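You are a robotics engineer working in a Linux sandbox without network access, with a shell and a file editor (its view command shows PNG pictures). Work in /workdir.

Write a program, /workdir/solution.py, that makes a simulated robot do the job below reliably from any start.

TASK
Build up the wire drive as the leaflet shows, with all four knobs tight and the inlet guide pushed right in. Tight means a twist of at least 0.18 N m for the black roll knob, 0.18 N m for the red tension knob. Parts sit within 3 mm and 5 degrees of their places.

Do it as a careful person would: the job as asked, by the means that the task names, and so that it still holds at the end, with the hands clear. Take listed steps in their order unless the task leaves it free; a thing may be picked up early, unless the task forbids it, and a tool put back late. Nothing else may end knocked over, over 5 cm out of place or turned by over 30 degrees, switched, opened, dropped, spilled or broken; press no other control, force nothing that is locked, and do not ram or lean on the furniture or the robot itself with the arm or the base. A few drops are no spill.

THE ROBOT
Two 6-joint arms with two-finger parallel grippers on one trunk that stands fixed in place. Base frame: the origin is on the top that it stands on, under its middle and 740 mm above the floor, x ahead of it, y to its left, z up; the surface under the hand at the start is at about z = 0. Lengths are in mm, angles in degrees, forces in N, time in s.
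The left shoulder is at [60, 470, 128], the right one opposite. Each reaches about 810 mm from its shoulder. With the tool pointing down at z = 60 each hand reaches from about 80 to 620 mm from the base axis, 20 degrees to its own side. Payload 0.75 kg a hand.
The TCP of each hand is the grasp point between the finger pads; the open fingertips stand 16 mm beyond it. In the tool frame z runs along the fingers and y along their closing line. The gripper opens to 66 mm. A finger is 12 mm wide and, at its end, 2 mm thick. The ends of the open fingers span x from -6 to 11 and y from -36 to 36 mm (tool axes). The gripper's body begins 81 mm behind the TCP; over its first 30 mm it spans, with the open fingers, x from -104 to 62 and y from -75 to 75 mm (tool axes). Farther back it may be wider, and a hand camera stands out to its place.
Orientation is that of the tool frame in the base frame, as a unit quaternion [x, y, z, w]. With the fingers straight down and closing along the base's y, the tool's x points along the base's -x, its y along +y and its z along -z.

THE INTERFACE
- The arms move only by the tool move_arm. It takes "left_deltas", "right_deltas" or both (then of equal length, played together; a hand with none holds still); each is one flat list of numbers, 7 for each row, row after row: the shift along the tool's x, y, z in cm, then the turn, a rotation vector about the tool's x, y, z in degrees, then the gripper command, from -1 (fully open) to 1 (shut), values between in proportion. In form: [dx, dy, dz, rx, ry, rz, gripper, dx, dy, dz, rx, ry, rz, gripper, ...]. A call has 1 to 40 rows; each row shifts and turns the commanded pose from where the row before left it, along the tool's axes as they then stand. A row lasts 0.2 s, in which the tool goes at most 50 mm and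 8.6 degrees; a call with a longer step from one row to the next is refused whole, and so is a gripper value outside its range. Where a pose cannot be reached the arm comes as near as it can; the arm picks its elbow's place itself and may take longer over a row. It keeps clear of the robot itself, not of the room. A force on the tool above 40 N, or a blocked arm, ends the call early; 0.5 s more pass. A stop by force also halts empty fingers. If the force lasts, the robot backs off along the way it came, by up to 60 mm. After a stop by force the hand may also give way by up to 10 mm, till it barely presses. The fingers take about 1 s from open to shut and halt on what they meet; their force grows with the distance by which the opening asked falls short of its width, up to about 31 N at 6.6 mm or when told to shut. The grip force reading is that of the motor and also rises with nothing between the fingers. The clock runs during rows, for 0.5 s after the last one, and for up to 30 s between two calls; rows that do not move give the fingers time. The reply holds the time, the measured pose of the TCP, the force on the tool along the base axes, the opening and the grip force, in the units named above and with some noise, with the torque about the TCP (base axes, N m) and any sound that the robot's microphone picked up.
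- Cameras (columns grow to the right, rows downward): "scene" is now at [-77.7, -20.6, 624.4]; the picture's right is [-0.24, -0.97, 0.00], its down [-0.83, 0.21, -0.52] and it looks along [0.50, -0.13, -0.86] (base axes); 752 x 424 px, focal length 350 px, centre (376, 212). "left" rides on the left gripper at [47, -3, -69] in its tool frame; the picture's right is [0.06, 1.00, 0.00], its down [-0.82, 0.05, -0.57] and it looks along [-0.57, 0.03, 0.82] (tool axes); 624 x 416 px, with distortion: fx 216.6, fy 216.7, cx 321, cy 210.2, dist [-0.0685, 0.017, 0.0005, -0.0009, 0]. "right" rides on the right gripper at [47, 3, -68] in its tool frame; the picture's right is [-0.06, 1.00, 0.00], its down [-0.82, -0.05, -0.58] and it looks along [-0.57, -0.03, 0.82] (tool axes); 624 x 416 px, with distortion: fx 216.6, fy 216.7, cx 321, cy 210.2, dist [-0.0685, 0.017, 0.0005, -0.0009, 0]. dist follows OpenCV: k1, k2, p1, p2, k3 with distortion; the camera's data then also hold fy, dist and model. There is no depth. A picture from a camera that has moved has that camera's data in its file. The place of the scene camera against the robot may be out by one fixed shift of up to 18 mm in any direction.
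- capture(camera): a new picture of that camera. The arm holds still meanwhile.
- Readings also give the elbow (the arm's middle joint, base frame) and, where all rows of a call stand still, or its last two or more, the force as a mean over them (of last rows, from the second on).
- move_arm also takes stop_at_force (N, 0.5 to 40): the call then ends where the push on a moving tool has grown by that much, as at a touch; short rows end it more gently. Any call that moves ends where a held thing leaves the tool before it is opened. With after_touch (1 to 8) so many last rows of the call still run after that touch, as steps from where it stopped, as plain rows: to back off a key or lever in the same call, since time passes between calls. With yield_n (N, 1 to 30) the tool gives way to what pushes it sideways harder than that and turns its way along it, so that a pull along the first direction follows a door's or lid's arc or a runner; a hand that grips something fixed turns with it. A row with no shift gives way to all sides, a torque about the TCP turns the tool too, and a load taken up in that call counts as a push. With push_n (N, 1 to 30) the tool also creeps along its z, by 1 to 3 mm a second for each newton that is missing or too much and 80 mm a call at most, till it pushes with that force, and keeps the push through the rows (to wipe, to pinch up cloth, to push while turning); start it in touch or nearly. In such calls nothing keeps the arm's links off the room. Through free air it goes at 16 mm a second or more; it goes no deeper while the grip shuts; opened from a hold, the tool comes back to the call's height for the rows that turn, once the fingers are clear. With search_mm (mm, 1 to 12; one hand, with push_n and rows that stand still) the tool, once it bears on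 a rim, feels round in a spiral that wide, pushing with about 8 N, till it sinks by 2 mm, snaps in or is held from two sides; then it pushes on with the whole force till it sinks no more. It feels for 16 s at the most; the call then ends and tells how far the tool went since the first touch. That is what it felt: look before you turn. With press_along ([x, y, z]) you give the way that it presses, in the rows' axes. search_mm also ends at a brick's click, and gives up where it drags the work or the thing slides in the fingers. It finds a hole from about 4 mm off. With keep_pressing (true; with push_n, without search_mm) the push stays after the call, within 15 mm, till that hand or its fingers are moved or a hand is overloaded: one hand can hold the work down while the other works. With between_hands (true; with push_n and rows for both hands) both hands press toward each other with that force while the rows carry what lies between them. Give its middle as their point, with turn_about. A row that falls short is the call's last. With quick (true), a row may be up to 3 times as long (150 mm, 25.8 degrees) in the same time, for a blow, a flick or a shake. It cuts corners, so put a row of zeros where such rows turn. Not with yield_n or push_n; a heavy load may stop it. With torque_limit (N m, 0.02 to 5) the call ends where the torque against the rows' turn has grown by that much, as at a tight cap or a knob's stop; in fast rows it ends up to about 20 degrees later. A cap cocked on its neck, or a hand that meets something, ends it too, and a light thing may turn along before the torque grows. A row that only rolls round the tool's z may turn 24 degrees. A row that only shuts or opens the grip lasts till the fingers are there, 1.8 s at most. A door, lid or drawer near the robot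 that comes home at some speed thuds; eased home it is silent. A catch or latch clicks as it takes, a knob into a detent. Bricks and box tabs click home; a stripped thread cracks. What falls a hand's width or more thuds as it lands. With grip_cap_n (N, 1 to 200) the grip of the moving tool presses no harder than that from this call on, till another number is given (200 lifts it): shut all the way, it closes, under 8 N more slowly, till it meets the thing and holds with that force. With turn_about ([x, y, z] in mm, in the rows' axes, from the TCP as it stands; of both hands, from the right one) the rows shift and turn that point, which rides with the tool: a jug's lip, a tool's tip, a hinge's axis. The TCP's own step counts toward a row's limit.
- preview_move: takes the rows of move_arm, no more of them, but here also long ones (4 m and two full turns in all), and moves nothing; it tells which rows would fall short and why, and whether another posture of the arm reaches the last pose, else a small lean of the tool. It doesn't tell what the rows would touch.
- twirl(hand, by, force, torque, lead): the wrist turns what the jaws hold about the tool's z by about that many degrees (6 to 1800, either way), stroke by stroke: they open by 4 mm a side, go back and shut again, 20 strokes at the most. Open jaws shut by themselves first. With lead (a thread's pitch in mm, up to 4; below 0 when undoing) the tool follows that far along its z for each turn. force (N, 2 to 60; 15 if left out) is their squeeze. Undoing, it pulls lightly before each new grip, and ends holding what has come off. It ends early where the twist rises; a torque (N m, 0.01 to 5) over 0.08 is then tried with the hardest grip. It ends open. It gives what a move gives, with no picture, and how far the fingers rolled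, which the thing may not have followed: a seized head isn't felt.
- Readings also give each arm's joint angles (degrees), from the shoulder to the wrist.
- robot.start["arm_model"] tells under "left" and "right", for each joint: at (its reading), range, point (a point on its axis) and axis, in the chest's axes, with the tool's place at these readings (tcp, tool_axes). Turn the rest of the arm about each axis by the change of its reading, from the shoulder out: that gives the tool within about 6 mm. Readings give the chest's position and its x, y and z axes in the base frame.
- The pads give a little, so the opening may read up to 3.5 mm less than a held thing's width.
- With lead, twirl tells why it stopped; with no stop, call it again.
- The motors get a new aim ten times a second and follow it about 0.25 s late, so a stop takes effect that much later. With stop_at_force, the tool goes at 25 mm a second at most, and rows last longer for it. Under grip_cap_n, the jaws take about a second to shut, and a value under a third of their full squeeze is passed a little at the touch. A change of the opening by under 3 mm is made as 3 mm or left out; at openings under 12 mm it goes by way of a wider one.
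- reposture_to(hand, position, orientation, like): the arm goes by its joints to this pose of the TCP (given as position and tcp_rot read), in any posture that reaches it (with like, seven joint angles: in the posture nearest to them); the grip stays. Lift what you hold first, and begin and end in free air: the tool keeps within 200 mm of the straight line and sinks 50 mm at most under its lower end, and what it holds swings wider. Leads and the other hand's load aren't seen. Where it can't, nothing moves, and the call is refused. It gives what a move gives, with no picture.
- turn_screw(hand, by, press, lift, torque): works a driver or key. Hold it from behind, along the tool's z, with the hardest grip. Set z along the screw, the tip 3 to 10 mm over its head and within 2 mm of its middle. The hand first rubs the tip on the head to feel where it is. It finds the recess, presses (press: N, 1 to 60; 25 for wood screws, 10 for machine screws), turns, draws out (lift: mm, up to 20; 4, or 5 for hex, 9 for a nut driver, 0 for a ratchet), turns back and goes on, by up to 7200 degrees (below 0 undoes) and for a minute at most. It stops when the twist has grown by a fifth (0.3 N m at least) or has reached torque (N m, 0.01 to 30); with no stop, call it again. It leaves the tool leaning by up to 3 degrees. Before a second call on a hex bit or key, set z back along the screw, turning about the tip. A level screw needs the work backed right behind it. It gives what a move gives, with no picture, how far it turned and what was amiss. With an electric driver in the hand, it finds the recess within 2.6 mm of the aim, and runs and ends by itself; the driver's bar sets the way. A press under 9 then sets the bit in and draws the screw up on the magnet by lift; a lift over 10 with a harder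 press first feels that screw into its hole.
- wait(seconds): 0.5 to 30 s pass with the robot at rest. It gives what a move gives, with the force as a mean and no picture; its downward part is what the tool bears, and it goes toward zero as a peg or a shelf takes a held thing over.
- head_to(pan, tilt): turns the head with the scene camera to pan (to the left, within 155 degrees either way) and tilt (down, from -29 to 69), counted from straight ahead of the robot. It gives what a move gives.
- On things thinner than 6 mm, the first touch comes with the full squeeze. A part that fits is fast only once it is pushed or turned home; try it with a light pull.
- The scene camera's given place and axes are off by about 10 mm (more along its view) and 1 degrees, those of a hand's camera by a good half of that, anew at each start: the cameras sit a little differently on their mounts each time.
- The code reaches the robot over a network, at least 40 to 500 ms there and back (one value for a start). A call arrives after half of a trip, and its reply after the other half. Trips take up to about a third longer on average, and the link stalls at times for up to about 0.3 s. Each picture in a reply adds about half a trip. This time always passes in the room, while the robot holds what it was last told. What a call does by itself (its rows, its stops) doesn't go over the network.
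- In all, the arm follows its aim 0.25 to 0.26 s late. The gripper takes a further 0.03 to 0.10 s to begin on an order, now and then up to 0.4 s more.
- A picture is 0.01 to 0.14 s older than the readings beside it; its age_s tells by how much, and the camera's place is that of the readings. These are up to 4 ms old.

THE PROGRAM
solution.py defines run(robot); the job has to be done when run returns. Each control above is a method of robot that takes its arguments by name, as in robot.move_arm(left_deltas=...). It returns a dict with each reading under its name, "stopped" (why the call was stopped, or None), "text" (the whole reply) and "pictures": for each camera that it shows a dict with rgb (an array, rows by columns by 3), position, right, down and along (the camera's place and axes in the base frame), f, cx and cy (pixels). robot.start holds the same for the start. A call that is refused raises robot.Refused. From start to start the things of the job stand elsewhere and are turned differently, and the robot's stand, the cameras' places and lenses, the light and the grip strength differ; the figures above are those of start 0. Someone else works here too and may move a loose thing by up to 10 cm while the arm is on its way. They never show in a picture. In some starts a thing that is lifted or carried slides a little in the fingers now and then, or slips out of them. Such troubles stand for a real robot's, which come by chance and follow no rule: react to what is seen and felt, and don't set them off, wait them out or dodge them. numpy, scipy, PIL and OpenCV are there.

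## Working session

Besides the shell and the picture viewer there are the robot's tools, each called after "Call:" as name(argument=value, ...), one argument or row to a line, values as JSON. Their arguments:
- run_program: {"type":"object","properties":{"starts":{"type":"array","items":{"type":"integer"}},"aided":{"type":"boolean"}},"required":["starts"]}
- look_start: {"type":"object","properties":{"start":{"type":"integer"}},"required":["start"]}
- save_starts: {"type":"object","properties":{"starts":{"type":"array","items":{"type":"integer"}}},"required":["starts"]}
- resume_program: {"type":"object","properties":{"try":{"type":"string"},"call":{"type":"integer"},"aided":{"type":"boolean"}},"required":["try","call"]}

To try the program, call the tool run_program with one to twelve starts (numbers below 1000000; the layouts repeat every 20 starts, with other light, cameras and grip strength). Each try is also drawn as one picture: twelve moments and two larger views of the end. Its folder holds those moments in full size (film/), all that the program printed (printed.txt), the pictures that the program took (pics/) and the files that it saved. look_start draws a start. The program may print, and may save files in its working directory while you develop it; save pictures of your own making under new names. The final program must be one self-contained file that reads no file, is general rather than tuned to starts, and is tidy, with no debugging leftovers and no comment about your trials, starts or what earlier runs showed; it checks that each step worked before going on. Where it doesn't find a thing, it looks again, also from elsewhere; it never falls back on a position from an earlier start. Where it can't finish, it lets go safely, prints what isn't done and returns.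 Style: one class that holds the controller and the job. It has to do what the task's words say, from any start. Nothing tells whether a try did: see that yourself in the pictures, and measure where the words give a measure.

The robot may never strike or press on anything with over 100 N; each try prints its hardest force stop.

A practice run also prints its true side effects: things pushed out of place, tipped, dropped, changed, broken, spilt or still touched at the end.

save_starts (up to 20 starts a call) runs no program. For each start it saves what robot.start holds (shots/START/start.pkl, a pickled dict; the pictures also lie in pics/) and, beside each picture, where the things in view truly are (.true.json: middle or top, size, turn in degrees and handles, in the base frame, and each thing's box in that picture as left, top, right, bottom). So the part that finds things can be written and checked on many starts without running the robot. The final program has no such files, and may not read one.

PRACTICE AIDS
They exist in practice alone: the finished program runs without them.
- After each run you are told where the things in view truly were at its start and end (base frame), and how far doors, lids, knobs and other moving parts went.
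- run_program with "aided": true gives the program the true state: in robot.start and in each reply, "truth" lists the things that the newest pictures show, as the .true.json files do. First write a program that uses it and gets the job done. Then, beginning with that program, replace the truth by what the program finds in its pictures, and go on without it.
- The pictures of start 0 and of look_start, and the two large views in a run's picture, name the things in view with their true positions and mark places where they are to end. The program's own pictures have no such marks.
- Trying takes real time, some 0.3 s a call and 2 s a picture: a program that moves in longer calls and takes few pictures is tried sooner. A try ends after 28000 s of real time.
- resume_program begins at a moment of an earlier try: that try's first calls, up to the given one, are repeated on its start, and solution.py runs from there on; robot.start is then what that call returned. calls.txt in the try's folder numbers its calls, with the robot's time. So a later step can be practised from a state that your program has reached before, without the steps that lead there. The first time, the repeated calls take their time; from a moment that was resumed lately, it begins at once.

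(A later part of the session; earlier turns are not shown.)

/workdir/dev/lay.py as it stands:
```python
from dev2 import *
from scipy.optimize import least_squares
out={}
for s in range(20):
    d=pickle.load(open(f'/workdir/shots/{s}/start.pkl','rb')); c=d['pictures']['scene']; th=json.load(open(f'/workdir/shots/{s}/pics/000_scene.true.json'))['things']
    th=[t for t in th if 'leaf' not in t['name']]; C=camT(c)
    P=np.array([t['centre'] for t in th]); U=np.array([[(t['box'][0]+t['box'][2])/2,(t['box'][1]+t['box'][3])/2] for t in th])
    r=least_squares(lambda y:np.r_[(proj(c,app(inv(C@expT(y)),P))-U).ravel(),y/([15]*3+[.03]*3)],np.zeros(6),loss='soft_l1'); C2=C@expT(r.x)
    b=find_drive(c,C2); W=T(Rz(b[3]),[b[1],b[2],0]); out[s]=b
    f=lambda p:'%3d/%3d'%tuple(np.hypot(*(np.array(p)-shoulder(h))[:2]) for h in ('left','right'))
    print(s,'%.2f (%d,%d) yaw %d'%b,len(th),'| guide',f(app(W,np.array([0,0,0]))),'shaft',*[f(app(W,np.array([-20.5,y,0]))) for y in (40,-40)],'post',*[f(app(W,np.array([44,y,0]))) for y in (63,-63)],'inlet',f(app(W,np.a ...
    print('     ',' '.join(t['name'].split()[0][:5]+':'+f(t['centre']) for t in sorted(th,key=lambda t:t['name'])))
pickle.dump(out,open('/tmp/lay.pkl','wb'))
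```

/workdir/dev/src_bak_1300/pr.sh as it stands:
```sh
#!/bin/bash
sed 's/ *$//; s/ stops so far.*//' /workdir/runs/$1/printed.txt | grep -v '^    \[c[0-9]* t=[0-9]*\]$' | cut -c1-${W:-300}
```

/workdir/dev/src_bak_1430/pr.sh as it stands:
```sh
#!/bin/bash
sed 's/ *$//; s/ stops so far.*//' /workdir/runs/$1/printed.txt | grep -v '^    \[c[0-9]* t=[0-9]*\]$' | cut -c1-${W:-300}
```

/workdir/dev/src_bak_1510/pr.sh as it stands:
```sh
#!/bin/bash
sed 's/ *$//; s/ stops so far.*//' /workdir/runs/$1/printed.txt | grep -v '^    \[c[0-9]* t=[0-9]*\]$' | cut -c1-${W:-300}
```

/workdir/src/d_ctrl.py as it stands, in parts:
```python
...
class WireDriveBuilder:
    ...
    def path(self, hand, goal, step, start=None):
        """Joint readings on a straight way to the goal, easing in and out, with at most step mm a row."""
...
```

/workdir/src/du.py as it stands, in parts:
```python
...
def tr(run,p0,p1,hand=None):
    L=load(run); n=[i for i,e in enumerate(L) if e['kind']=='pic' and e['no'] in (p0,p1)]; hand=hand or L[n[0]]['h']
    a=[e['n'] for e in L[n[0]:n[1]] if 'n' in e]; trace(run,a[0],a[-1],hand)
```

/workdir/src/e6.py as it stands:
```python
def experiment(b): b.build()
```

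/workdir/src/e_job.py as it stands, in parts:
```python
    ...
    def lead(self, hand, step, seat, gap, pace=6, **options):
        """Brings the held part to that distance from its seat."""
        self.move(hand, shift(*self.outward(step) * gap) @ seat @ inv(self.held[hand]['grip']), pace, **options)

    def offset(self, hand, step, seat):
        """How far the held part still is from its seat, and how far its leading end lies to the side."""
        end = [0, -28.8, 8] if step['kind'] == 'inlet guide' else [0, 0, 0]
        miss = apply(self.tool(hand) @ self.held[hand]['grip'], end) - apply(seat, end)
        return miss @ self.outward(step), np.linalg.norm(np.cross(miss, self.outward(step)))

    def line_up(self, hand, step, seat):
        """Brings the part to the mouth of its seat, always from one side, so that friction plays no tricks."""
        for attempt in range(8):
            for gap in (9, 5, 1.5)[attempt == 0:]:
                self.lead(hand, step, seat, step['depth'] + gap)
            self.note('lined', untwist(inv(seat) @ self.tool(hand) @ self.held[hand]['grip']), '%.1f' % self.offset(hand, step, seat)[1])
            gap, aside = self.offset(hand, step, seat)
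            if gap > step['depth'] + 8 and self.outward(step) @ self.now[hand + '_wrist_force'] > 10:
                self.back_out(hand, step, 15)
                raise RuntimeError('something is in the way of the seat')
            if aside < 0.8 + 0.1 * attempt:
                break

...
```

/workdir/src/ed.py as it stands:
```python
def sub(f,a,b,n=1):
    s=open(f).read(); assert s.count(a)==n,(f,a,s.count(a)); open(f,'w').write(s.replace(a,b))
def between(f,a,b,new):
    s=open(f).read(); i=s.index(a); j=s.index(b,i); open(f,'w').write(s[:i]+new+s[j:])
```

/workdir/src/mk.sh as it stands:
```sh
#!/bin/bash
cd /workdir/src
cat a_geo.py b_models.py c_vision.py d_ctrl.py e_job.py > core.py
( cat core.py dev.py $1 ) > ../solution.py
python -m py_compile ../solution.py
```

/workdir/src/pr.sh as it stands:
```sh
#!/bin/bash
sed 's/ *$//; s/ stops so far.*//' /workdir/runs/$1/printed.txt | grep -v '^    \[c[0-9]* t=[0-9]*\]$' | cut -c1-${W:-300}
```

```bash
cd /workdir/src; W=200 ./pr.sh 021_start131 | sed -n 238,254p; python - <<'E'
from du import *
tr('021_start131',117,120)
E
```

```text
    [c635 t=1197] row 20 (left hand): the torque grew by the amount asked
  #114 stroke roll 78 [3.8, -2.5, -0.4] 25.2 23.4 drift 1.1
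  #114   twist 0.26 roll 78 drift 0.1
  #114   twist 0.36 roll 82 drift 0.6
  #114 == STEP red knob [ 44. -63.  72.] t=1205
  #114 plan right red knob cost 0.0 fit tilt 0 [ 253.54 -293.18   25.64] [379.91 -64.2   96.55]
  #115 loose [('red knob', array([ 253.99, -293.57,    0.12]), 0, 0.74)]
  #115 at grasp [ 0.44  0.51  0.07 -0.16  0.13 -0.  ]
  #116 held red knob share 0.78 [-0.77 -0.08  0.3  -0.12  0.14 -0.01] w 25.2
  #117 held red knob share 0.81 [-0.2  -0.05  0.15  0.08  0.08 -0.  ] w 25.2
  #118 held red knob share 0.77 [-0.09 -0.03  0.02  0.04  0.05  0.  ] w 25.2
  #118 lined [ 0.44  0.83 10.33  0.12 -0.29 -0.02] 0.9
  #118 lined [ 0.3   0.22 14.81 -0.08 -0.12  0.14] 0.4
  #119 held red knob share 0.62 [-0.32 -0.03  0.18 -0.11 -0.08  0.  ] w 25.2
  #119 pressed [-2.7  -0.68  9.7  -0.31  0.82  0.22] [4.4, 4.4, 11.2]
  #119 pulled 2.9 [-3.9, -5.3, -1.3]
  #120 seated 7.8 share 0.19
660 rows 4 sum [-1.37  1.75  3.5   0.71  0.67 -0.07] {} -> [ 42.26 -62.23 113.28] tilt 0.4 roll -160 w 25.2 F [7.0, 8.5, 0.3] 
   pic 118
662 rows 2 sum [ 0.72  2.76 16.43 -1.04 -1.2  -0.1 ] {} -> [ 44.85 -63.24 112.1 ] tilt 0.2 roll -160 w 25.2 F [-0.4, -0.5, 1.8] 
663 rows 2 sum [-1.33 -4.05  3.52  0.4  -0.34  0.34] {} -> [ 44.35 -63.33 108.37] tilt 0.6 roll -160 w 25.2 F [-1.4, -1.6, 1.0] 
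664 rows 3 sum [  2.61  -0.99 -26.93   0.76   2.11   0.06] {} -> [ 43.93 -62.44 117.35] tilt 0.3 roll -160 w 25.2 F [-0.5, 1.1, -3.4] 
665 rows 3 sum [-2.08  2.   24.44 -1.1  -1.55 -0.11] {} -> [ 44.47 -62.04 107.61] tilt 0.1 roll -160 w 25.2 F [1.9, 2.3, 1.9] 
666 rows 2 sum [ 1.02 -0.11 -4.85 -0.    0.01 -0.47] {} -> [ 44.14 -62.83 112.85] tilt 0.3 roll -160 w 25.2 F [-5.3, -6.1, -1.2] 
667 rows 6 sum [0. 0. 0. 0. 0. 0.] {'push_n': 4} -> [ 46.28 -60.74 107.92] tilt 0.8 roll -161 w 25.2 F [4.4, 4.4, 11.2] 
   pic 119
669 rows 17 sum [  0.    0.    0.    0.    0.  325.9] {'push_n': 3} -> [ 44.37 -61.7  106.27] tilt 0.3 roll 165 w 25.2 F [-0.2, 0.3, 1.9] 
670 rows 3 sum [0. 0. 0. 0. 0. 0.] {'push_n': 5} -> [ 43.35 -62.8  109.14] tilt 0.5 roll 165 w 25.2 F [-3.9, -5.3, -1.3] 
671 rows 1 sum [0 0 0 0 0 0] {'hand': 'right', 'position': [382.55863213989755, -55.04805580105486, 118.6384848901686], 'orientation': [0.830880512596301, 0.5557218002706195, 0.02821909849735894, 0.0038127380825238467], 'like': [52.7, 34.8, 0.0, 61.7, -1.5, 82.0, 165.3]} -> [ 43.05 -63.3  109.55] tilt 0.6 roll 165 w 25.2 F [-4.1, -4.4, -1.8] 
672 rows 2 sum [0. 0. 0. 0. 0. 0.] {} -> [ 43.76 -62.3  109.61] tilt 0.4 roll 165 w 37.2 F [1.4, 2.6, 1.1] 
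673 rows 16 sum [   0.      0.      0.      0.      0.   -325.53] {} -> [ 42.95 -63.69 108.45] tilt 0.6 roll -160 w 37.2 F [-3.5, -4.7, -2.2] 
   pic 120
```

```bash
cd /workdir/src; cat > /tmp/p.py <<'E'
import sys; sys.path.insert(0,'/workdir/src')
from ed import *
sub('e_job.py',"""            for gap in (9, 5, 1.5)[attempt == 0:]:
                self.lead(hand, step, seat, step['depth'] + gap)
""","""            if attempt:
                self.lead(hand, step, seat, step['depth'] + 9)
            for gap in step['depth'] + np.array([5, 1.5]):
                if self.offset(hand, step, seat)[0] > gap + 0.8:
                    self.lead(hand, step, seat, gap)
""")
E
python /tmp/p.py; ./mk.sh e6.py; (python lay.py 0 1 2 3 4 5 6 7 8 9 > /tmp/l1.txt 2>&1 &  python lay.py 10 11 12 13 14 15 16 17 18 19 > /tmp/l2.txt 2>&1; wait); cat /tmp/l1.txt /tmp/l2.txt
```

```text
0 [ 290. -100.] [0.77 0.76] 12 r2 l0 l5>r0 r2 r2 r0 r0 r3 r4 r0 r1 l1/24 7s []
1 [340.   0.] [0.77 0.77] 12 l2 l0 l1 l2 r2 r5>l0 r0 r6 r7 r5>l0 r0 l1 17s []
2 [ 340. -100.] [0.73 0.78] 12 r0 l1 r5 r2 l7>r2 r0 r0 r4 r10*>r3 r1 r2 l1/24 12s []
3 [290. -50.] [0.73 0.81] 12 l2 l0 l1/24 l2 r2 r0 r2 r3 r3 r2 r1 l4 4s []
4 [ 340. -100.] [0.73 0.82] 12 l5/24 r0 r3 l2 l7>r2 r0 r0 r3 r5 r6>r0 r6>r0 l1/24 16s []
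5 [340.   0.] [0.77 0.7 ] 12 l1 l0 r0 l2 l2 r5>l0 r3 r5 r7 r5>l0 r1 l1/24 18s []
6 [240. -50.] [0.74 0.74] 12 l11/41>r1 l0 l10/40>l1 r2 l2 r0 r0 r3 r5 r0 r7/24>r0 l4 11s []
7 [ 340. -100.] [0.77 0.75] 12 r3 l1 l5>r0 r2 r4/24 r0 r0 r3 r10>r3 r0 r7>r0 l1/24 11s []
8 [340.   0.] [0.74 0.64] 12 l1 l0 l1 l2 l2 r5>l0 r0 r6 r7 r5>l0 r1 l1 21s []
9 [342.  50.] [0.75 0.6 ] 12 l0 l0 l2 l2 l2 r5>l0 r1 r8>l3 r8>l3 r5>l0 r4 l1 21s []
10 [290.  50.] [0.79 0.8 ] 12 l1 l0 l0 l2 l5 l6>l0 r0 r9 r15*>r6 r8>l1 r0 l2 19s []
11 [340.   0.] [0.77 0.81] 12 l2 l0 r0 l2 l2 r5>l0 r0 r5 r13>l5 r5>l0 r0 l1 19s []
12 [340.   0.] [0.78 0.83] 12 l4/24 l0 l1 l2 r2 r5>l0 r0 r6 r7 r5>l0 r1 l1 18s []
13 [290. -50.] [0.78 0.78] 12 l2 l0 r0 l2 l4/24 r0 r0 r3 r4 r3 r6>r0 l1/24 7s []
14 [340.   0.] [0.74 0.77] 12 l6 l0 l1 l2 l2 r5>l0 r0 r5 r11>l5 r5>l0 r0 l1 22s []
15 [340.   0.] [0.78 0.83] 12 l1 l0 l1 l2 r2 r5>l0 r0 r6 r6 r5>l0 r0 l5 19s []
16 [340.   0.] [0.77 0.75] 12 l1 l0 l1 l2 l4/24 r5>l0 r0 r5 r7 r5>l0 r0 l3 20s []
17 [ 340. -100.] [0.75 0.64] 12 r3 l1 r1/24 r2 l7>r2 r0 r1 r3 r9 r1 r2 l1/24 8s []
18 [ 340. -100.] [0.77 0.75] 12 r2 r1 l6>r0 r2 l7>r2 r0 r0 r4 r3 r0 r0 l1/24 10s []
19 [ 290. -100.] [0.76 0.81] 12 r3 r0 r3/24 l2 r2 r0 r0 r3 r7 r1 r5>r0 l3/24 8s []
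```

Call:
run_program(
  starts=[140,141,142,143,144,145,146,147,148,149,150,151],
)

```text
start 140: the program ran to its end; ended at 1491 s after 709 calls; force stops 0; side effects: none; picture: runs/022_start140/film.png
truly, at the start (base frame, mm): centre guide middle [194.0, 51.0, 17.0], turned -174.0 degrees; inlet guide middle [227.0, 163.0, 8.0], turned 127.0 degrees; drive gear middle [297.0, 121.0, 12.0], turned 83.0 degrees; blue feed roll middle [435.0, -188.0, 7.0], turned 120.0 degrees; pressure arm middle [340.0, -267.0, 14.0], turned 73.0 degrees; drive gear middle [402.0, 235.0, 12.0], turned -21.0 degrees; blue feed roll middle [448.0, -11.0, 7.0], turned 177.0 degrees; pressure arm middle [431.0, -351.0, 14.0], turned -103.0 degrees; black roll knob middle [175.0, -125.0, 10.0], turned -13.0 degrees; red tension knob middle [257.0, -285.0, 14.0], turned -173.0 degrees; black roll knob middle [331.0, -354.0, 10.0], turned -91.0 degrees; red tension knob middle [136.0, -279.0, 14.0], turned -172.0 degrees; wire drive leaflet middle [603.0, -126.0, 133.0], turned -89.0 degrees
truly, at the end (base frame, mm): centre guide middle [290.0, -100.0, 67.0], turned 91.0 degrees; inlet guide middle [290.0, -7.0, 69.0], turned -2.0 degrees; drive gear middle [269.0, -60.0, 64.0], turned 1.0 degrees; blue feed roll middle [269.0, -60.0, 69.0], turned -152.0 degrees; pressure arm middle [318.0, -140.0, 64.0], turned -90.0 degrees; drive gear middle [269.0, -140.0, 64.0], turned -69.0 degrees; blue feed roll middle [270.0, -139.0, 69.0], turned -170.0 degrees; pressure arm middle [319.0, -60.0, 64.0], turned -90.0 degrees; black roll knob middle [269.0, -60.0, 85.0], turned 93.0 degrees; red tension knob middle [334.0, -37.0, 86.0], turned 25.0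 degrees; black roll knob middle [270.0, -140.0, 85.0], turned 108.0 degrees; red tension knob middle [334.0, -163.0, 86.0], turned -40.0 degrees; wire drive leaflet middle [603.0, -126.0, 133.0], turned -89.0 degrees

start 141: the program ran to its end; ended at 905 s after 476 calls; force stops 0; side effects: none; picture: runs/022_start141/film.png
truly, at the start (base frame, mm): centre guide middle [122.0, 147.0, 17.0], turned 84.0 degrees; inlet guide middle [271.0, 155.0, 8.0], turned 75.0 degrees; drive gear middle [430.0, 232.0, 12.0], turned 82.0 degrees; blue feed roll middle [438.0, -135.0, 7.0], turned 7.0 degrees; pressure arm middle [573.0, -322.0, 14.0], turned -5.0 degrees; drive gear middle [442.0, 347.0, 12.0], turned 94.0 degrees; blue feed roll middle [357.0, 276.0, 7.0], turned 7.0 degrees; pressure arm middle [145.0, -169.0, 14.0], turned -109.0 degrees; black roll knob middle [241.0, -92.0, 10.0], turned -90.0 degrees; red tension knob middle [284.0, -243.0, 14.0], turned -93.0 degrees; black roll knob middle [356.0, -183.0, 10.0], turned -116.0 degrees; red tension knob middle [382.0, -237.0, 14.0], turned -147.0 degrees; wire drive leaflet middle [604.0, 3.0, 133.0], turned -88.0 degrees
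truly, at the end (base frame, mm): centre guide middle [340.0, 0.0, 67.0], turned -88.0 degrees; inlet guide middle [271.0, 155.0, 8.0], turned 75.0 degrees; drive gear middle [320.0, 40.0, 64.0], turned -14.0 degrees; blue feed roll middle [319.0, -35.0, 78.0], turned 25.0 degrees; pressure arm middle [573.0, -322.0, 14.0], turned -5.0 degrees; drive gear middle [320.0, -40.0, 64.0], turned 14.0 degrees; blue feed roll middle [319.0, 41.0, 69.0], turned -96.0 degrees; pressure arm middle [145.0, -169.0, 14.0], turned -109.0 degrees; black roll knob middle [241.0, -92.0, 10.0], turned -90.0 degrees; red tension knob middle [284.0, -243.0, 14.0], turned -93.0 degrees; black roll knob middle [356.0, -183.0, 10.0], turned -116.0 degrees; red tension knob middle [382.0, -237.0, 14.0], turned -147.0 degrees

start 142: the program ran to its end; ended at 1418 s after 711 calls; force stops 0; side effects: none; picture: runs/022_start142/film.png
truly, at the start (base frame, mm): centre guide middle [213.0, -22.0, 17.0], turned 108.0 degrees; inlet guide middle [214.0, 82.0, 8.0], turned 124.0 degrees; drive gear middle [330.0, 205.0, 12.0], turned -8.0 degrees; blue feed roll middle [431.0, 134.0, 7.0], turned 83.0 degrees; pressure arm middle [223.0, -149.0, 14.0], turned -85.0 degrees; drive gear middle [446.0, 24.0, 12.0], turned -158.0 degrees; blue feed roll middle [155.0, -30.0, 7.0], turned -169.0 degrees; pressure arm middle [431.0, -336.0, 14.0], turned -4.0 degrees; black roll knob middle [341.0, -294.0, 10.0], turned -112.0 degrees; red tension knob middle [336.0, -229.0, 14.0], turned -55.0 degrees; black roll knob middle [295.0, -360.0, 10.0], turned -68.0 degrees; red tension knob middle [171.0, -287.0, 14.0], turned -62.0 degrees; wire drive leaflet middle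 [625.0, -95.0, 133.0], turned -96.0 degrees
truly, at the end (base frame, mm): centre guide middle [340.0, -100.0, 67.0], turned 91.0 degrees; inlet guide middle [340.0, -7.0, 69.0], turned -45.0 degrees; drive gear middle [320.0, -60.0, 64.0], turned -76.0 degrees; blue feed roll middle [319.0, -140.0, 69.0], turned 113.0 degrees; pressure arm middle [369.0, -140.0, 64.0], turned -90.0 degrees; drive gear middle [319.0, -140.0, 64.0], turned 178.0 degrees; blue feed roll middle [320.0, -59.0, 69.0], turned 162.0 degrees; pressure arm middle [369.0, -60.0, 64.0], turned -89.0 degrees; black roll knob middle [319.0, -140.0, 85.0], turned 78.0 degrees; red tension knob middle [384.0, -163.0, 86.0], turned 36.0 degrees; black roll knob middle [319.0, -60.0, 85.0], turned 128.0 degrees; red tension knob middle [384.0, -37.0, 86.0], turned -6.0 degrees

start 143: the program ran to its end; ended at 1373 s after 650 calls; force stops 0; side effects: none; picture: runs/022_start143/film.png
truly, at the start (base frame, mm): centre guide middle [183.0, 113.0, 17.0], turned -159.0 degrees; inlet guide middle [103.0, 204.0, 8.0], turned 72.0 degrees; drive gear middle [402.0, 74.0, 12.0], turned -111.0 degrees; blue feed roll middle [146.0, -31.0, 7.0], turned 65.0 degrees; pressure arm middle [407.0, -269.0, 14.0], turned -45.0 degrees; drive gear middle [319.0, 311.0, 12.0], turned 41.0 degrees; blue feed roll middle [261.0, 194.0, 7.0], turned 164.0 degrees; pressure arm middle [429.0, -145.0, 14.0], turned 147.0 degrees; black roll knob middle [318.0, -194.0, 10.0], turned 70.0 degrees; red tension knob middle [199.0, -236.0, 14.0], turned 60.0 degrees; black roll knob middle [279.0, -261.0, 10.0], turned 41.0 degrees; red tension knob middle [182.0, -297.0, 14.0],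 turned -66.0 degrees; wire drive leaflet middle [602.0, 2.0, 133.0], turned -88.0 degrees
truly, at the end (base frame, mm): centre guide middle [290.0, -50.0, 67.0], turned -89.0 degrees; inlet guide middle [290.0, 44.0, 69.0], turned -136.0 degrees; drive gear middle [270.0, -90.0, 64.0], turned -86.0 degrees; blue feed roll middle [270.0, -89.0, 69.0], turned -160.0 degrees; pressure arm middle [319.0, -9.0, 64.0], turned -91.0 degrees; drive gear middle [270.0, -10.0, 64.0], turned -33.0 degrees; blue feed roll middle [269.0, -10.0, 69.0], turned 80.0 degrees; pressure arm middle [319.0, -89.0, 64.0], turned -91.0 degrees; black roll knob middle [270.0, -90.0, 85.0], turned 173.0 degrees; red tension knob middle [334.0, 13.0, 86.0], turned -96.0 degrees; black roll knob middle [270.0, -10.0, 85.0], turned -112.0 degrees; red tension knob middle [334.0, -113.0, 86.0], turned 67.0 degrees

start 144: the program ran to its end; ended at 1486 s after 741 calls; force stops 0; side effects: none; picture: runs/022_start144/film.png
truly, at the start (base frame, mm): centre guide middle [101.0, 48.0, 17.0], turned -3.0 degrees; inlet guide middle [220.0, 134.0, 8.0], turned 86.0 degrees; drive gear middle [219.0, -42.0, 12.0], turned 134.0 degrees; blue feed roll middle [369.0, 114.0, 7.0], turned 60.0 degrees; pressure arm middle [180.0, -260.0, 14.0], turned 48.0 degrees; drive gear middle [446.0, -4.0, 12.0], turned 180.0 degrees; blue feed roll middle [484.0, 213.0, 7.0], turned -111.0 degrees; pressure arm middle [400.0, -428.0, 14.0], turned 66.0 degrees; black roll knob middle [368.0, -275.0, 10.0], turned 72.0 degrees; red tension knob middle [255.0, -130.0, 14.0], turned 18.0 degrees; black roll knob middle [269.0, -227.0, 10.0], turned 74.0 degrees; red tension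 knob middle [228.0, -370.0, 14.0], turned -63.0 degrees; wire drive leaflet middle [636.0, -154.0, 133.0], turned -97.0 degrees
truly, at the end (base frame, mm): centre guide middle [340.0, -100.0, 67.0], turned 90.0 degrees; inlet guide middle [340.0, -7.0, 69.0], turned -140.0 degrees; drive gear middle [320.0, -60.0, 64.0], turned -139.0 degrees; blue feed roll middle [320.0, -61.0, 69.0], turned -4.0 degrees; pressure arm middle [369.0, -140.0, 64.0], turned -91.0 degrees; drive gear middle [320.0, -140.0, 64.0], turned 150.0 degrees; blue feed roll middle [320.0, -139.0, 69.0], turned -115.0 degrees; pressure arm middle [369.0, -60.0, 64.0], turned -90.0 degrees; black roll knob middle [320.0, -140.0, 85.0], turned -110.0 degrees; red tension knob middle [384.0, -37.0, 86.0], turned -150.0 degrees; black roll knob middle [319.0, -60.0, 85.0], turned -132.0 degrees; red tension knob middle [384.0, -163.0, 86.0], turned 158.0 degrees

start 145: the program ran to its end; ended at 1406 s after 764 calls; force stops 0; side effects: none; picture: runs/022_start145/film.png
truly, at the start (base frame, mm): centre guide middle [167.0, 142.0, 17.0], turned 17.0 degrees; inlet guide middle [333.0, 146.0, 8.0], turned 112.0 degrees; drive gear middle [352.0, 336.0, 12.0], turned -158.0 degrees; blue feed roll middle [484.0, 63.0, 7.0], turned 157.0 degrees; pressure arm middle [200.0, -278.0, 14.0], turned 179.0 degrees; drive gear middle [218.0, -50.0, 12.0], turned 2.0 degrees; blue feed roll middle [152.0, 253.0, 7.0], turned 88.0 degrees; pressure arm middle [497.0, -388.0, 14.0], turned 115.0 degrees; black roll knob middle [380.0, -140.0, 10.0], turned 49.0 degrees; red tension knob middle [255.0, -105.0, 14.0], turned 1.0 degrees; black roll knob middle [350.0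, -274.0, 10.0], turned 64.0 degrees; red tension knob middle [282.0, -195.0, 14.0], turned -40.0 degrees; wire drive leaflet middle [644.0, -41.0, 133.0], turned -96.0 degrees
truly, at the end (base frame, mm): centre guide middle [340.0, 0.0, 67.0], turned -90.0 degrees; inlet guide middle [340.0, 93.0, 69.0], turned -4.0 degrees; drive gear middle [320.0, 40.0, 64.0], turned 108.0 degrees; blue feed roll middle [320.0, -40.0, 69.0], turned 143.0 degrees; pressure arm middle [369.0, -40.0, 64.0], turned -90.0 degrees; drive gear middle [320.0, -40.0, 64.0], turned 65.0 degrees; blue feed roll middle [320.0, 40.0, 69.0], turned 168.0 degrees; pressure arm middle [369.0, 40.0, 64.0], turned -89.0 degrees; black roll knob middle [320.0, -40.0, 85.0], turned 140.0 degrees; red tension knob middle [384.0, 63.0, 86.0], turned -32.0 degrees; black roll knob middle [319.0, 40.0, 85.0], turned -90.0 degrees; red tension knob middle [384.0, -63.0, 86.0], turned 149.0 degrees

start 146: the program ran to its end; ended at 2679 s after 1250 calls; force stops 0; side effects: none; picture: runs/022_start146/film.png
truly, at the start (base frame, mm): centre guide middle [85.0, 68.0, 17.0], turned 70.0 degrees; inlet guide middle [98.0, 214.0, 8.0], turned 60.0 degrees; drive gear middle [231.0, 155.0, 12.0], turned -24.0 degrees; blue feed roll middle [364.0, -186.0, 7.0], turned 9.0 degrees; pressure arm middle [212.0, -401.0, 14.0], turned -112.0 degrees; drive gear middle [21.0, 114.0, 12.0], turned -134.0 degrees; blue feed roll middle [334.0, 59.0, 7.0], turned 36.0 degrees; pressure arm middle [438.0, -444.0, 14.0], turned 76.0 degrees; black roll knob middle [245.0, -210.0, 10.0], turned 171.0 degrees; red tension knob middle [75.0, -139.0, 14.0], turned -48.0 degrees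; black roll knob middle [276.0, -271.0, 10.0], turned -167.0 degrees; red tension knob middle [151.0, -199.0, 14.0], turned -81.0 degrees; wire drive leaflet middle [536.0, -43.0, 133.0], turned -91.0 degrees
truly, at the end (base frame, mm): centre guide middle [240.0, -50.0, 67.0], turned -90.0 degrees; inlet guide middle [98.0, 214.0, 8.0], turned 60.0 degrees; drive gear middle [219.0, -10.0, 64.0], turned -109.0 degrees; blue feed roll middle [219.0, -9.0, 69.0], turned 59.0 degrees; pressure arm middle [269.0, -90.0, 64.0], turned -90.0 degrees; drive gear middle [220.0, -90.0, 64.0], turned -71.0 degrees; blue feed roll middle [220.0, -90.0, 69.0], turned 83.0 degrees; pressure arm middle [269.0, -10.0, 64.0], turned -90.0 degrees; black roll knob middle [219.0, -10.0, 85.0], turned -70.0 degrees; red tension knob middle [302.0, -199.0, 14.0], turned 60.0 degrees; black roll knob middle [219.0, -90.0, 85.0], turned 39.0 degrees; red tension knob middle [284.0, 13.0, 86.0], turned 124.0 degrees; wire drive leaflet middle [536.0, -43.0, 133.0], turned -91.0 degrees

start 147: the program ran to its end; ended at 1253 s after 695 calls; force stops 0; side effects: none; picture: runs/022_start147/film.png
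truly, at the start (base frame, mm): centre guide middle [313.0, 93.0, 17.0], turned 127.0 degrees; inlet guide middle [318.0, 159.0, 8.0], turned 68.0 degrees; drive gear middle [455.0, 58.0, 12.0], turned -74.0 degrees; blue feed roll middle [180.0, -63.0, 7.0], turned -103.0 degrees; pressure arm middle [512.0, -400.0, 14.0], turned -73.0 degrees; drive gear middle [414.0, 183.0, 12.0], turned 40.0 degrees; blue feed roll middle [149.0, 124.0, 7.0], turned 99.0 degrees; pressure arm middle [494.0, -37.0, 14.0], turned -90.0 degrees; black roll knob middle [466.0, -244.0, 10.0], turned -65.0 degrees; red tension knob middle [185.0, -140.0, 14.0], turned 110.0 degrees; black roll knob middle [342.0, -272.0, 10.0], turned 98.0 degrees; red tension knob middle [166.0, -358.0, 14.0], turned 81.0 degrees; wire drive leaflet middle [659.0, -16.0, 133.0], turned -90.0 degrees
truly, at the end (base frame, mm): centre guide middle [340.0, -100.0, 67.0], turned -92.0 degrees; inlet guide middle [340.0, -7.0, 69.0], turned -125.0 degrees; drive gear middle [320.0, -140.0, 64.0], turned -45.0 degrees; blue feed roll middle [320.0, -60.0, 69.0], turned -71.0 degrees; pressure arm middle [369.0, -60.0, 64.0], turned -89.0 degrees; drive gear middle [320.0, -60.0, 64.0], turned -15.0 degrees; blue feed roll middle [320.0, -140.0, 69.0], turned 37.0 degrees; pressure arm middle [369.0, -139.0, 64.0], turned -91.0 degrees; black roll knob middle [319.0, -140.0, 85.0], turned 124.0 degrees; red tension knob middle [384.0, -37.0, 86.0], turned -62.0 degrees; black roll knob middle [319.0, -60.0, 85.0], turned -122.0 degrees; red tension knob middle [384.0, -163.0, 86.0], turned 162.0 degrees

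start 148: the program ran to its end; ended at 1596 s after 912 calls; force stops 0; side effects: none; picture: runs/022_start148/film.png
truly, at the start (base frame, mm): centre guide middle [198.0, 32.0, 17.0], turned -58.0 degrees; inlet guide middle [275.0, 179.0, 8.0], turned 54.0 degrees; drive gear middle [174.0, 179.0, 12.0], turned -36.0 degrees; blue feed roll middle [311.0, 270.0, 7.0], turned -111.0 degrees; pressure arm middle [410.0, -293.0, 14.0], turned -24.0 degrees; drive gear middle [258.0, 369.0, 12.0], turned -165.0 degrees; blue feed roll middle [361.0, 355.0, 7.0], turned -144.0 degrees; pressure arm middle [442.0, -104.0, 14.0], turned 109.0 degrees; black roll knob middle [368.0, -166.0, 10.0], turned 165.0 degrees; red tension knob middle [252.0, -93.0, 14.0], turned 24.0 degrees; black roll knob middle [296.0, -231.0, 10.0], turned 178.0 degrees; red tension knob middle [192.0, -243.0, 14.0], turned -90.0 degrees
truly, at the end (base frame, mm): centre guide middle [340.0, 0.0, 67.0], turned 88.0 degrees; inlet guide middle [340.0, 93.0, 69.0], turned -4.0 degrees; drive gear middle [320.0, 40.0, 64.0], turned -134.0 degrees; blue feed roll middle [320.0, -40.0, 69.0], turned 161.0 degrees; pressure arm middle [369.0, 40.0, 64.0], turned -90.0 degrees; drive gear middle [320.0, -40.0, 64.0], turned 33.0 degrees; blue feed roll middle [320.0, 40.0, 69.0], turned 142.0 degrees; pressure arm middle [369.0, -40.0, 64.0], turned -90.0 degrees; black roll knob middle [319.0, 40.0, 85.0], turned 157.0 degrees; red tension knob middle [384.0, -63.0, 86.0], turned -157.0 degrees; black roll knob middle [319.0, -40.0, 85.0], turned 25.0 degrees; red tension knob middle [384.0, 63.0, 86.0], turned -125.0 degrees

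start 149: the program ran to its end; ended at 1419 s after 796 calls; force stops 0; side effects: none; picture: runs/022_start149/film.png
truly, at the start (base frame, mm): centre guide middle [219.0, 286.0, 17.0], turned -37.0 degrees; inlet guide middle [288.0, 209.0, 8.0], turned 59.0 degrees; drive gear middle [343.0, 313.0, 12.0], turned -84.0 degrees; blue feed roll middle [177.0, 81.0, 7.0], turned -27.0 degrees; pressure arm middle [191.0, -127.0, 14.0], turned -37.0 degrees; drive gear middle [155.0, 346.0, 12.0], turned 5.0 degrees; blue feed roll middle [463.0, 146.0, 7.0], turned 92.0 degrees; pressure arm middle [566.0, -246.0, 14.0], turned 70.0 degrees; black roll knob middle [362.0, -152.0, 10.0], turned -107.0 degrees; red tension knob middle [303.0, -116.0, 14.0], turned -66.0 degrees; black roll knob middle [253.0, -260.0, 10.0], turned 82.0 degrees; red tension knob middle [162.0, -207.0, 14.0], turned -18.0 degrees; wire drive leaflet middle [656.0, 37.0, 133.0], turned -87.0 degrees
truly, at the end (base frame, mm): centre guide middle [340.0, 50.0, 67.0], turned -92.0 degrees; inlet guide middle [340.0, 143.0, 69.0], turned -4.0 degrees; drive gear middle [319.0, 90.0, 64.0], turned -171.0 degrees; blue feed roll middle [319.0, 90.0, 69.0], turned 73.0 degrees; pressure arm middle [369.0, 90.0, 64.0], turned -91.0 degrees; drive gear middle [319.0, 10.0, 64.0], turned 102.0 degrees; blue feed roll middle [319.0, 10.0, 69.0], turned 134.0 degrees; pressure arm middle [369.0, 10.0, 64.0], turned -90.0 degrees; black roll knob middle [319.0, 10.0, 85.0], turned 97.0 degrees; red tension knob middle [384.0, 113.0, 86.0], turned 13.0 degrees; black roll knob middle [319.0, 90.0, 85.0], turned 161.0 degrees; red tension knob middle [384.0, -13.0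, 86.0], turned 130.0 degrees

start 150: the program ran to its end; ended at 1471 s after 808 calls; force stops 0; side effects: none; picture: runs/022_start150/film.png
truly, at the start (base frame, mm): centre guide middle [128.0, 231.0, 17.0], turned 179.0 degrees; inlet guide middle [323.0, 297.0, 8.0], turned 126.0 degrees; drive gear middle [148.0, 69.0, 12.0], turned 154.0 degrees; blue feed roll middle [121.0, 339.0, 7.0], turned 32.0 degrees; pressure arm middle [96.0, -291.0, 14.0], turned 87.0 degrees; drive gear middle [391.0, 357.0, 12.0], turned 135.0 degrees; blue feed roll middle [188.0, 198.0, 7.0], turned 120.0 degrees; pressure arm middle [344.0, -352.0, 14.0], turned 8.0 degrees; black roll knob middle [161.0, -24.0, 10.0], turned -86.0 degrees; red tension knob middle [222.0, -154.0, 14.0], turned -124.0 degrees; black roll knob middle [158.0, -159.0, 10.0], turned -39.0 degrees; red tension knob middle [349.0, -146.0, 14.0], turned 28.0 degrees; wire drive leaflet middle [596.0, 155.0, 133.0], turned -85.0 degrees
truly, at the end (base frame, mm): centre guide middle [290.0, 50.0, 67.0], turned -92.0 degrees; inlet guide middle [290.0, 143.0, 69.0], turned -87.0 degrees; drive gear middle [270.0, 10.0, 64.0], turned 72.0 degrees; blue feed roll middle [270.0, 10.0, 69.0], turned 165.0 degrees; pressure arm middle [319.0, 10.0, 64.0], turned -90.0 degrees; drive gear middle [270.0, 90.0, 64.0], turned 44.0 degrees; blue feed roll middle [270.0, 91.0, 69.0], turned -152.0 degrees; pressure arm middle [319.0, 90.0, 64.0], turned -91.0 degrees; black roll knob middle [270.0, 90.0, 85.0], turned 158.0 degrees; red tension knob middle [334.0, 113.0, 86.0], turned -94.0 degrees; black roll knob middle [270.0, 10.0, 85.0], turned 106.0 degrees; red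 tension knob middle [334.0, -13.0, 86.0], turned -131.0 degrees; wire drive leaflet middle [596.0, 155.0, 133.0], turned -85.0 degrees

start 151: the program ran to its end; ended at 1409 s after 741 calls; force stops 0; side effects: none; picture: runs/022_start151/film.png
truly, at the start (base frame, mm): centre guide middle [361.0, 154.0, 17.0], turned 105.0 degrees; inlet guide middle [250.0, 275.0, 8.0], turned 76.0 degrees; drive gear middle [418.0, 369.0, 12.0], turned -104.0 degrees; blue feed roll middle [218.0, 65.0, 7.0], turned -91.0 degrees; pressure arm middle [471.0, -319.0, 14.0], turned -101.0 degrees; drive gear middle [185.0, -38.0, 12.0], turned -122.0 degrees; blue feed roll middle [283.0, 179.0, 7.0], turned -116.0 degrees; pressure arm middle [102.0, -179.0, 14.0], turned -118.0 degrees; black roll knob middle [456.0, -96.0, 10.0], turned 109.0 degrees; red tension knob middle [254.0, -186.0, 14.0], turned 153.0 degrees; black roll knob middle [402.0, -235.0, 10.0], turned 141.0 degrees; red tension knob middle [260.0, -293.0, 14.0], turned -73.0 degrees; wire drive leaflet middle [626.0, -3.0, 133.0], turned -92.0 degrees
truly, at the end (base frame, mm): centre guide middle [340.0, 0.0, 67.0], turned 90.0 degrees; inlet guide middle [340.0, 93.0, 69.0], turned -57.0 degrees; drive gear middle [320.0, 40.0, 64.0], turned 166.0 degrees; blue feed roll middle [320.0, 40.0, 69.0], turned -154.0 degrees; pressure arm middle [369.0, 40.0, 64.0], turned -91.0 degrees; drive gear middle [320.0, -40.0, 64.0], turned -48.0 degrees; blue feed roll middle [320.0, -40.0, 69.0], turned 150.0 degrees; pressure arm middle [369.0, -40.0, 64.0], turned -90.0 degrees; black roll knob middle [319.0, -40.0, 85.0], turned -56.0 degrees; red tension knob middle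 [384.0, 63.0, 86.0], turned 123.0 degrees; black roll knob middle [319.0, 40.0, 85.0], turned -138.0 degrees; red tension knob middle [384.0, -63.0, 86.0], turned 118.0 degrees
```

```bash
cd /workdir/src; for r in /workdir/runs/022*; do echo $(basename $r) $(W=200 ./pr.sh $(basename $r) | grep -vE "^ +(#|\[c)" | grep -v "^END" | sort | uniq -c | tr '\n' ';'); done; W=170 ./pr.sh 022_start141 | awk '/STEP feed roll/{n++} n>=2' | head -120
```

```text
022_start140 1 The drive is built.;
022_start141 1 Not fitted: feed roll, black knob, black knob, pressure arm, pressure arm, red knob, red knob, inlet guide.; 1 Stopped: the feed roll could not be fitted.; 1 feed roll: the part is not seen to be home;
022_start142 1 The drive is built.;
022_start143 1 The drive is built.; 1 black knob: the fingers did not get hold of the part;
022_start144 1 The drive is built.;
022_start145 1 The drive is built.; 1 pressure arm: a pose is out of reach of the right arm;
022_start146 1 ; 1 ~~~~~~~~~~~~^^^^^^^^^^^^^^^^^^^^^^^^^^^^; 1 ~~~~~~~~~~~~~~~^^^^^^; 1 ~~~~~~~~~~~~~~~~~~~~~~~^^^^^^^^^^^^^^^^^^^^^^^^^^^^^^^^^^^^^; 1 ~~~~~~~^^; 1 ^^^^^^^^^^^^^^^^^^^^^^^^; 1 ~~~~~~~~~~~~~~~~~~^^^^^^^^^^^^^^^^^^^^^^^^^^^^^^^^^^^^^^^^^^^^^^^; 1 ~~~~~~~~~~^^^; 1 ~~~~~~~~~~~~~~~~~^^^^^^^^^^^^^^^^^^^^^^^^^^^^^^^^^^^^^^^^^^^^^^^^^^; 1 def experiment(b): b.build(); 1 if s.made > 1250: raise KeyError('budget'); 1 if self.robot_allows(hand, path + self.path(hand, tool, 60, path[-1])):; 1 plan = self.choose(step); 1 plan = self.fetch(step); 1 plan['put'] = None if plan['take'] is None else self.allowed(plan['hand'], plan['puts']); 1 return 'every row is in reach' in self.robot.preview_move(**{hand + '_deltas': sum(rows, [])}); 1 return (self.first_allowed([plan for plan in direct if plan['cost'] < 5]); 1 s.snap(12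 - len(s.steps)); return super().install(step); 1 self.carry_on(); 1 self.install(step); 1 try: experiment(b); 1 ~~~~~~~~~~~~^^^^^^; 1 ~~~~~~~~~~~~~^^; 1 File "solution.py", line 1281, in allowed; 1 File "solution.py", line 1288, in first_allowed; 1 File "solution.py", line 1297, in choose; 1 File "solution.py", line 1574, in fetch; 1 File "solution.py", line 1612, in install; 1 File "solution.py", line 1625, in build; 1 File "solution.py", line 1634, in carry_on; 1 File "solution.py", line 1662, in call; 1 File "solution.py", line 1700, in install; 1 File "solution.py", line 1708, in run; 1 File "solution.py", line 1712, in experiment; 1 File "solution.py", line 842, in robot_allows; 1 KeyError: 'budget'; 1 Traceback (most recent call last):; 2 red knob: it does not show how the part sits in the fingers; 1 red knob: stopped in row 22 (right hand): the held thing left the tool; the commanded pose is now the measured one; 2 red knob: the part does not go onto its seat; 4 red knob: the part sits badly in the fingers;
022_start147 1 The drive is built.;
022_start148 1 The drive is built.; 2 pressure arm: a pose is out of reach of the right arm; 1 red knob: the fingers met something on their way down; 1 red knob: the fingers slipped on the knob;
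022_start149 1 The drive is built.;
022_start150 1 The drive is built.;
022_start151 1 The drive is built.;
  #50 == STEP feed roll [-20.5 -40.   63. ] t=429
  #50 plan right feed roll cost 1.8 fit tilt 12 [ 433.84 -139.77   20.13] [316.83 -43.52  82.13]
  #51 loose [('feed roll', array([ 434.37, -140.82,   -0.18]), 0, 0.67)]
  #51 at grasp [-0.03  0.73 -1.39  0.02 -0.01  0.23]
  #52 held feed roll share 0.87 [ 0.11  0.01 -0.13  0.27 -1.03 -0.13] w 39.1
  #53 held feed roll share 0.84 [-0.18  0.08 -0.04 -0.16  0.23  0.07] w 39.1
  #54 held feed roll share 0.86 [ 0.03 -0.    0.06  0.15 -0.15 -0.07] w 39.1
  #54 lined [ 0.36 -0.02 13.89 -0.27 -0.08 -0.06] 0.4
    [c261 t=470] row 2 (right hand): SANK the right: [-2.1, 3.3, -6.0]
  #55 held feed roll share 0.41 [-5.03 -0.05 -2.72 -0.28 18.91  0.17] w 39.0
  #55 pressed [ 5.54 -0.47  5.82 -1.73 -1.63  0.17] [-1.0, -1.6, 0.7]
  #56 held feed roll share 0.32 [ 0.07 -0.09 -0.08  0.11  0.54 -0.04] w 39.0
  #56 worked 5 [ 5.77 -0.41  5.71 -0.62 -0.94 -0.22] [-4.8, -5.0, 5.3]
  #57 held feed roll share 0.31 [-0.26  0.02  0.13 -0.07  1.84  0.03] w 38.8
  #57 worked 8 [ 6.99 -0.66  5.45 -0.33 -0.88 -0.61] [-7.5, -8.3, 8.0]
  #58 held feed roll share 0.29 [-0.2   0.05  0.13  0.1   1.56 -0.05] w 38.8
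  #58 worked 10 [ 7.48 -0.57  4.78 -0.11 -1.01 -0.49] [-9.9, -12.2, 11.1]
  #59 seated 1.7 share 0.27
  #60 drive right share 0.80 wide 0.80 [ 0.1  -0.12 -0.02 -0.09 -0.14 -0.08]
  #60 seated -2.4 share 0.29
  #61 drive right share 0.76 wide 0.79 [-0.1  -0.16 -0.04 -0.18 -0.18 -0.11]
  #61 seated 9.9 share 0.25
  #62 drive right share 0.79 wide 0.81 [ 0.13 -0.01 -0.12 -0.05 -0.09 -0.04]
  #62 seated -2.0 share 0.33
  #63 seated -2.1 share 0.39
feed roll: the part is not seen to be home
  #63 SETBACK
  #64 seated -1.4 share 0.26
  #65 seated -2.5 share 0.33
  #66 seated -0.0 share 0.25
  #67 seated -2.3 share 0.32
  #68 seated 9.9 share 0.40
  #69 survey {'feed roll'} [('pressur', 151.0, -176.0, 0.92), ('pressur', 565.0, -312.0, 0.84), ('inlet g', 272.0, 161.0, 0.83), ('black k', 234.0, -94.0, 0.78), ('red kn
  #70 survey left 400 330 {'feed roll'} 7
  #71 survey left 430 120 {'feed roll'} 7
  #72 survey left 220 60 {'feed roll'} 7
  #73 survey left 130 200 {'feed roll'} 7
  #74 survey right 400 330 {'feed roll'} 7
  #75 survey right 430 120 {'feed roll'} 7
  #76 survey right 220 60 {'feed roll'} 7
  #77 survey right 130 200 {'feed roll'} 7
  #78 seated -1.5 share 0.27
  #79 drive right share 0.78 wide 0.79 [ 0.07 -0.1   0.02 -0.08 -0.1  -0.04]
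  #79 seated -2.0 share 0.29
  #80 drive right share 0.74 wide 0.79 [-0.19 -0.1   0.02 -0.1  -0.14 -0.14]
  #80 seated 0.2 share 0.23
  #81 seated -1.7 share 0.30
  #82 seated -2.0 share 0.39
  #83 survey {'feed roll'} [('pressur', 151.0, -176.0, 0.93), ('pressur', 565.0, -312.0, 0.85), ('inlet g', 272.0, 161.0, 0.84), ('black k', 234.0, -94.0, 0.79), ('red kn
  #84 survey left 400 330 {'feed roll'} 7
  #85 survey left 430 120 {'feed roll'} 7
  #86 survey left 220 60 {'feed roll'} 7
  #87 survey left 130 200 {'feed roll'} 7
  #88 survey right 400 330 {'feed roll'} 7
  #89 survey right 430 120 {'feed roll'} 7
  #90 survey right 220 60 {'feed roll'} 7
  #91 survey right 130 200 {'feed roll'} 7
  #91 no plan
  #92 survey {'feed roll'} [('pressur', 151.0, -176.0, 0.93), ('pressur', 565.0, -312.0, 0.85), ('inlet g', 272.0, 161.0, 0.83), ('black k', 234.0, -94.0, 0.78), ('red kn
  #93 survey left 400 330 {'feed roll'} 7
  #94 survey left 430 120 {'feed roll'} 7
  #95 survey left 220 60 {'feed roll'} 7
  #96 survey left 130 200 {'feed roll'} 7
  #97 survey right 400 330 {'feed roll'} 7
  #98 survey right 430 120 {'feed roll'} 7
  #99 survey right 220 60 {'feed roll'} 7
  #100 survey right 130 200 {'feed roll'} 7
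  #100 no plan
  #101 survey {'feed roll'} [('pressur', 151.0, -176.0, 0.92), ('pressur', 565.0, -312.0, 0.84), ('inlet g', 272.0, 161.0, 0.83), ('black k', 234.0, -94.0, 0.78), ('red k
  #102 survey left 400 330 {'feed roll'} 7
  #103 survey left 430 120 {'feed roll'} 7
  #104 survey left 220 60 {'feed roll'} 7
  #105 survey left 130 200 {'feed roll'} 7
  #106 survey right 400 330 {'feed roll'} 7
  #107 survey right 430 120 {'feed roll'} 7
  #108 survey right 220 60 {'feed roll'} 7
  #109 survey right 130 200 {'feed roll'} 7
  #109 no plan
  #110 survey {'feed roll'} [('pressur', 151.0, -176.0, 0.93), ('pressur', 565.0, -312.0, 0.85), ('inlet g', 272.0, 161.0, 0.84), ('black k', 234.0, -94.0, 0.79), ('red k
  #111 survey left 400 330 {'feed roll'} 7
  #112 survey left 430 120 {'feed roll'} 7
  #113 survey left 220 60 {'feed roll'} 7
  #114 survey left 130 200 {'feed roll'} 7
  #115 survey right 400 330 {'feed roll'} 7
  #116 survey right 430 120 {'feed roll'} 7
  #117 survey right 220 60 {'feed roll'} 7
  #118 survey right 130 200 {'feed roll'} 7
  #118 no plan
Stopped: the feed roll could not be fitted.
Not fitted: feed roll, black knob, black knob, pressure arm, pressure arm, red knob, red knob, inlet guide.
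END
```

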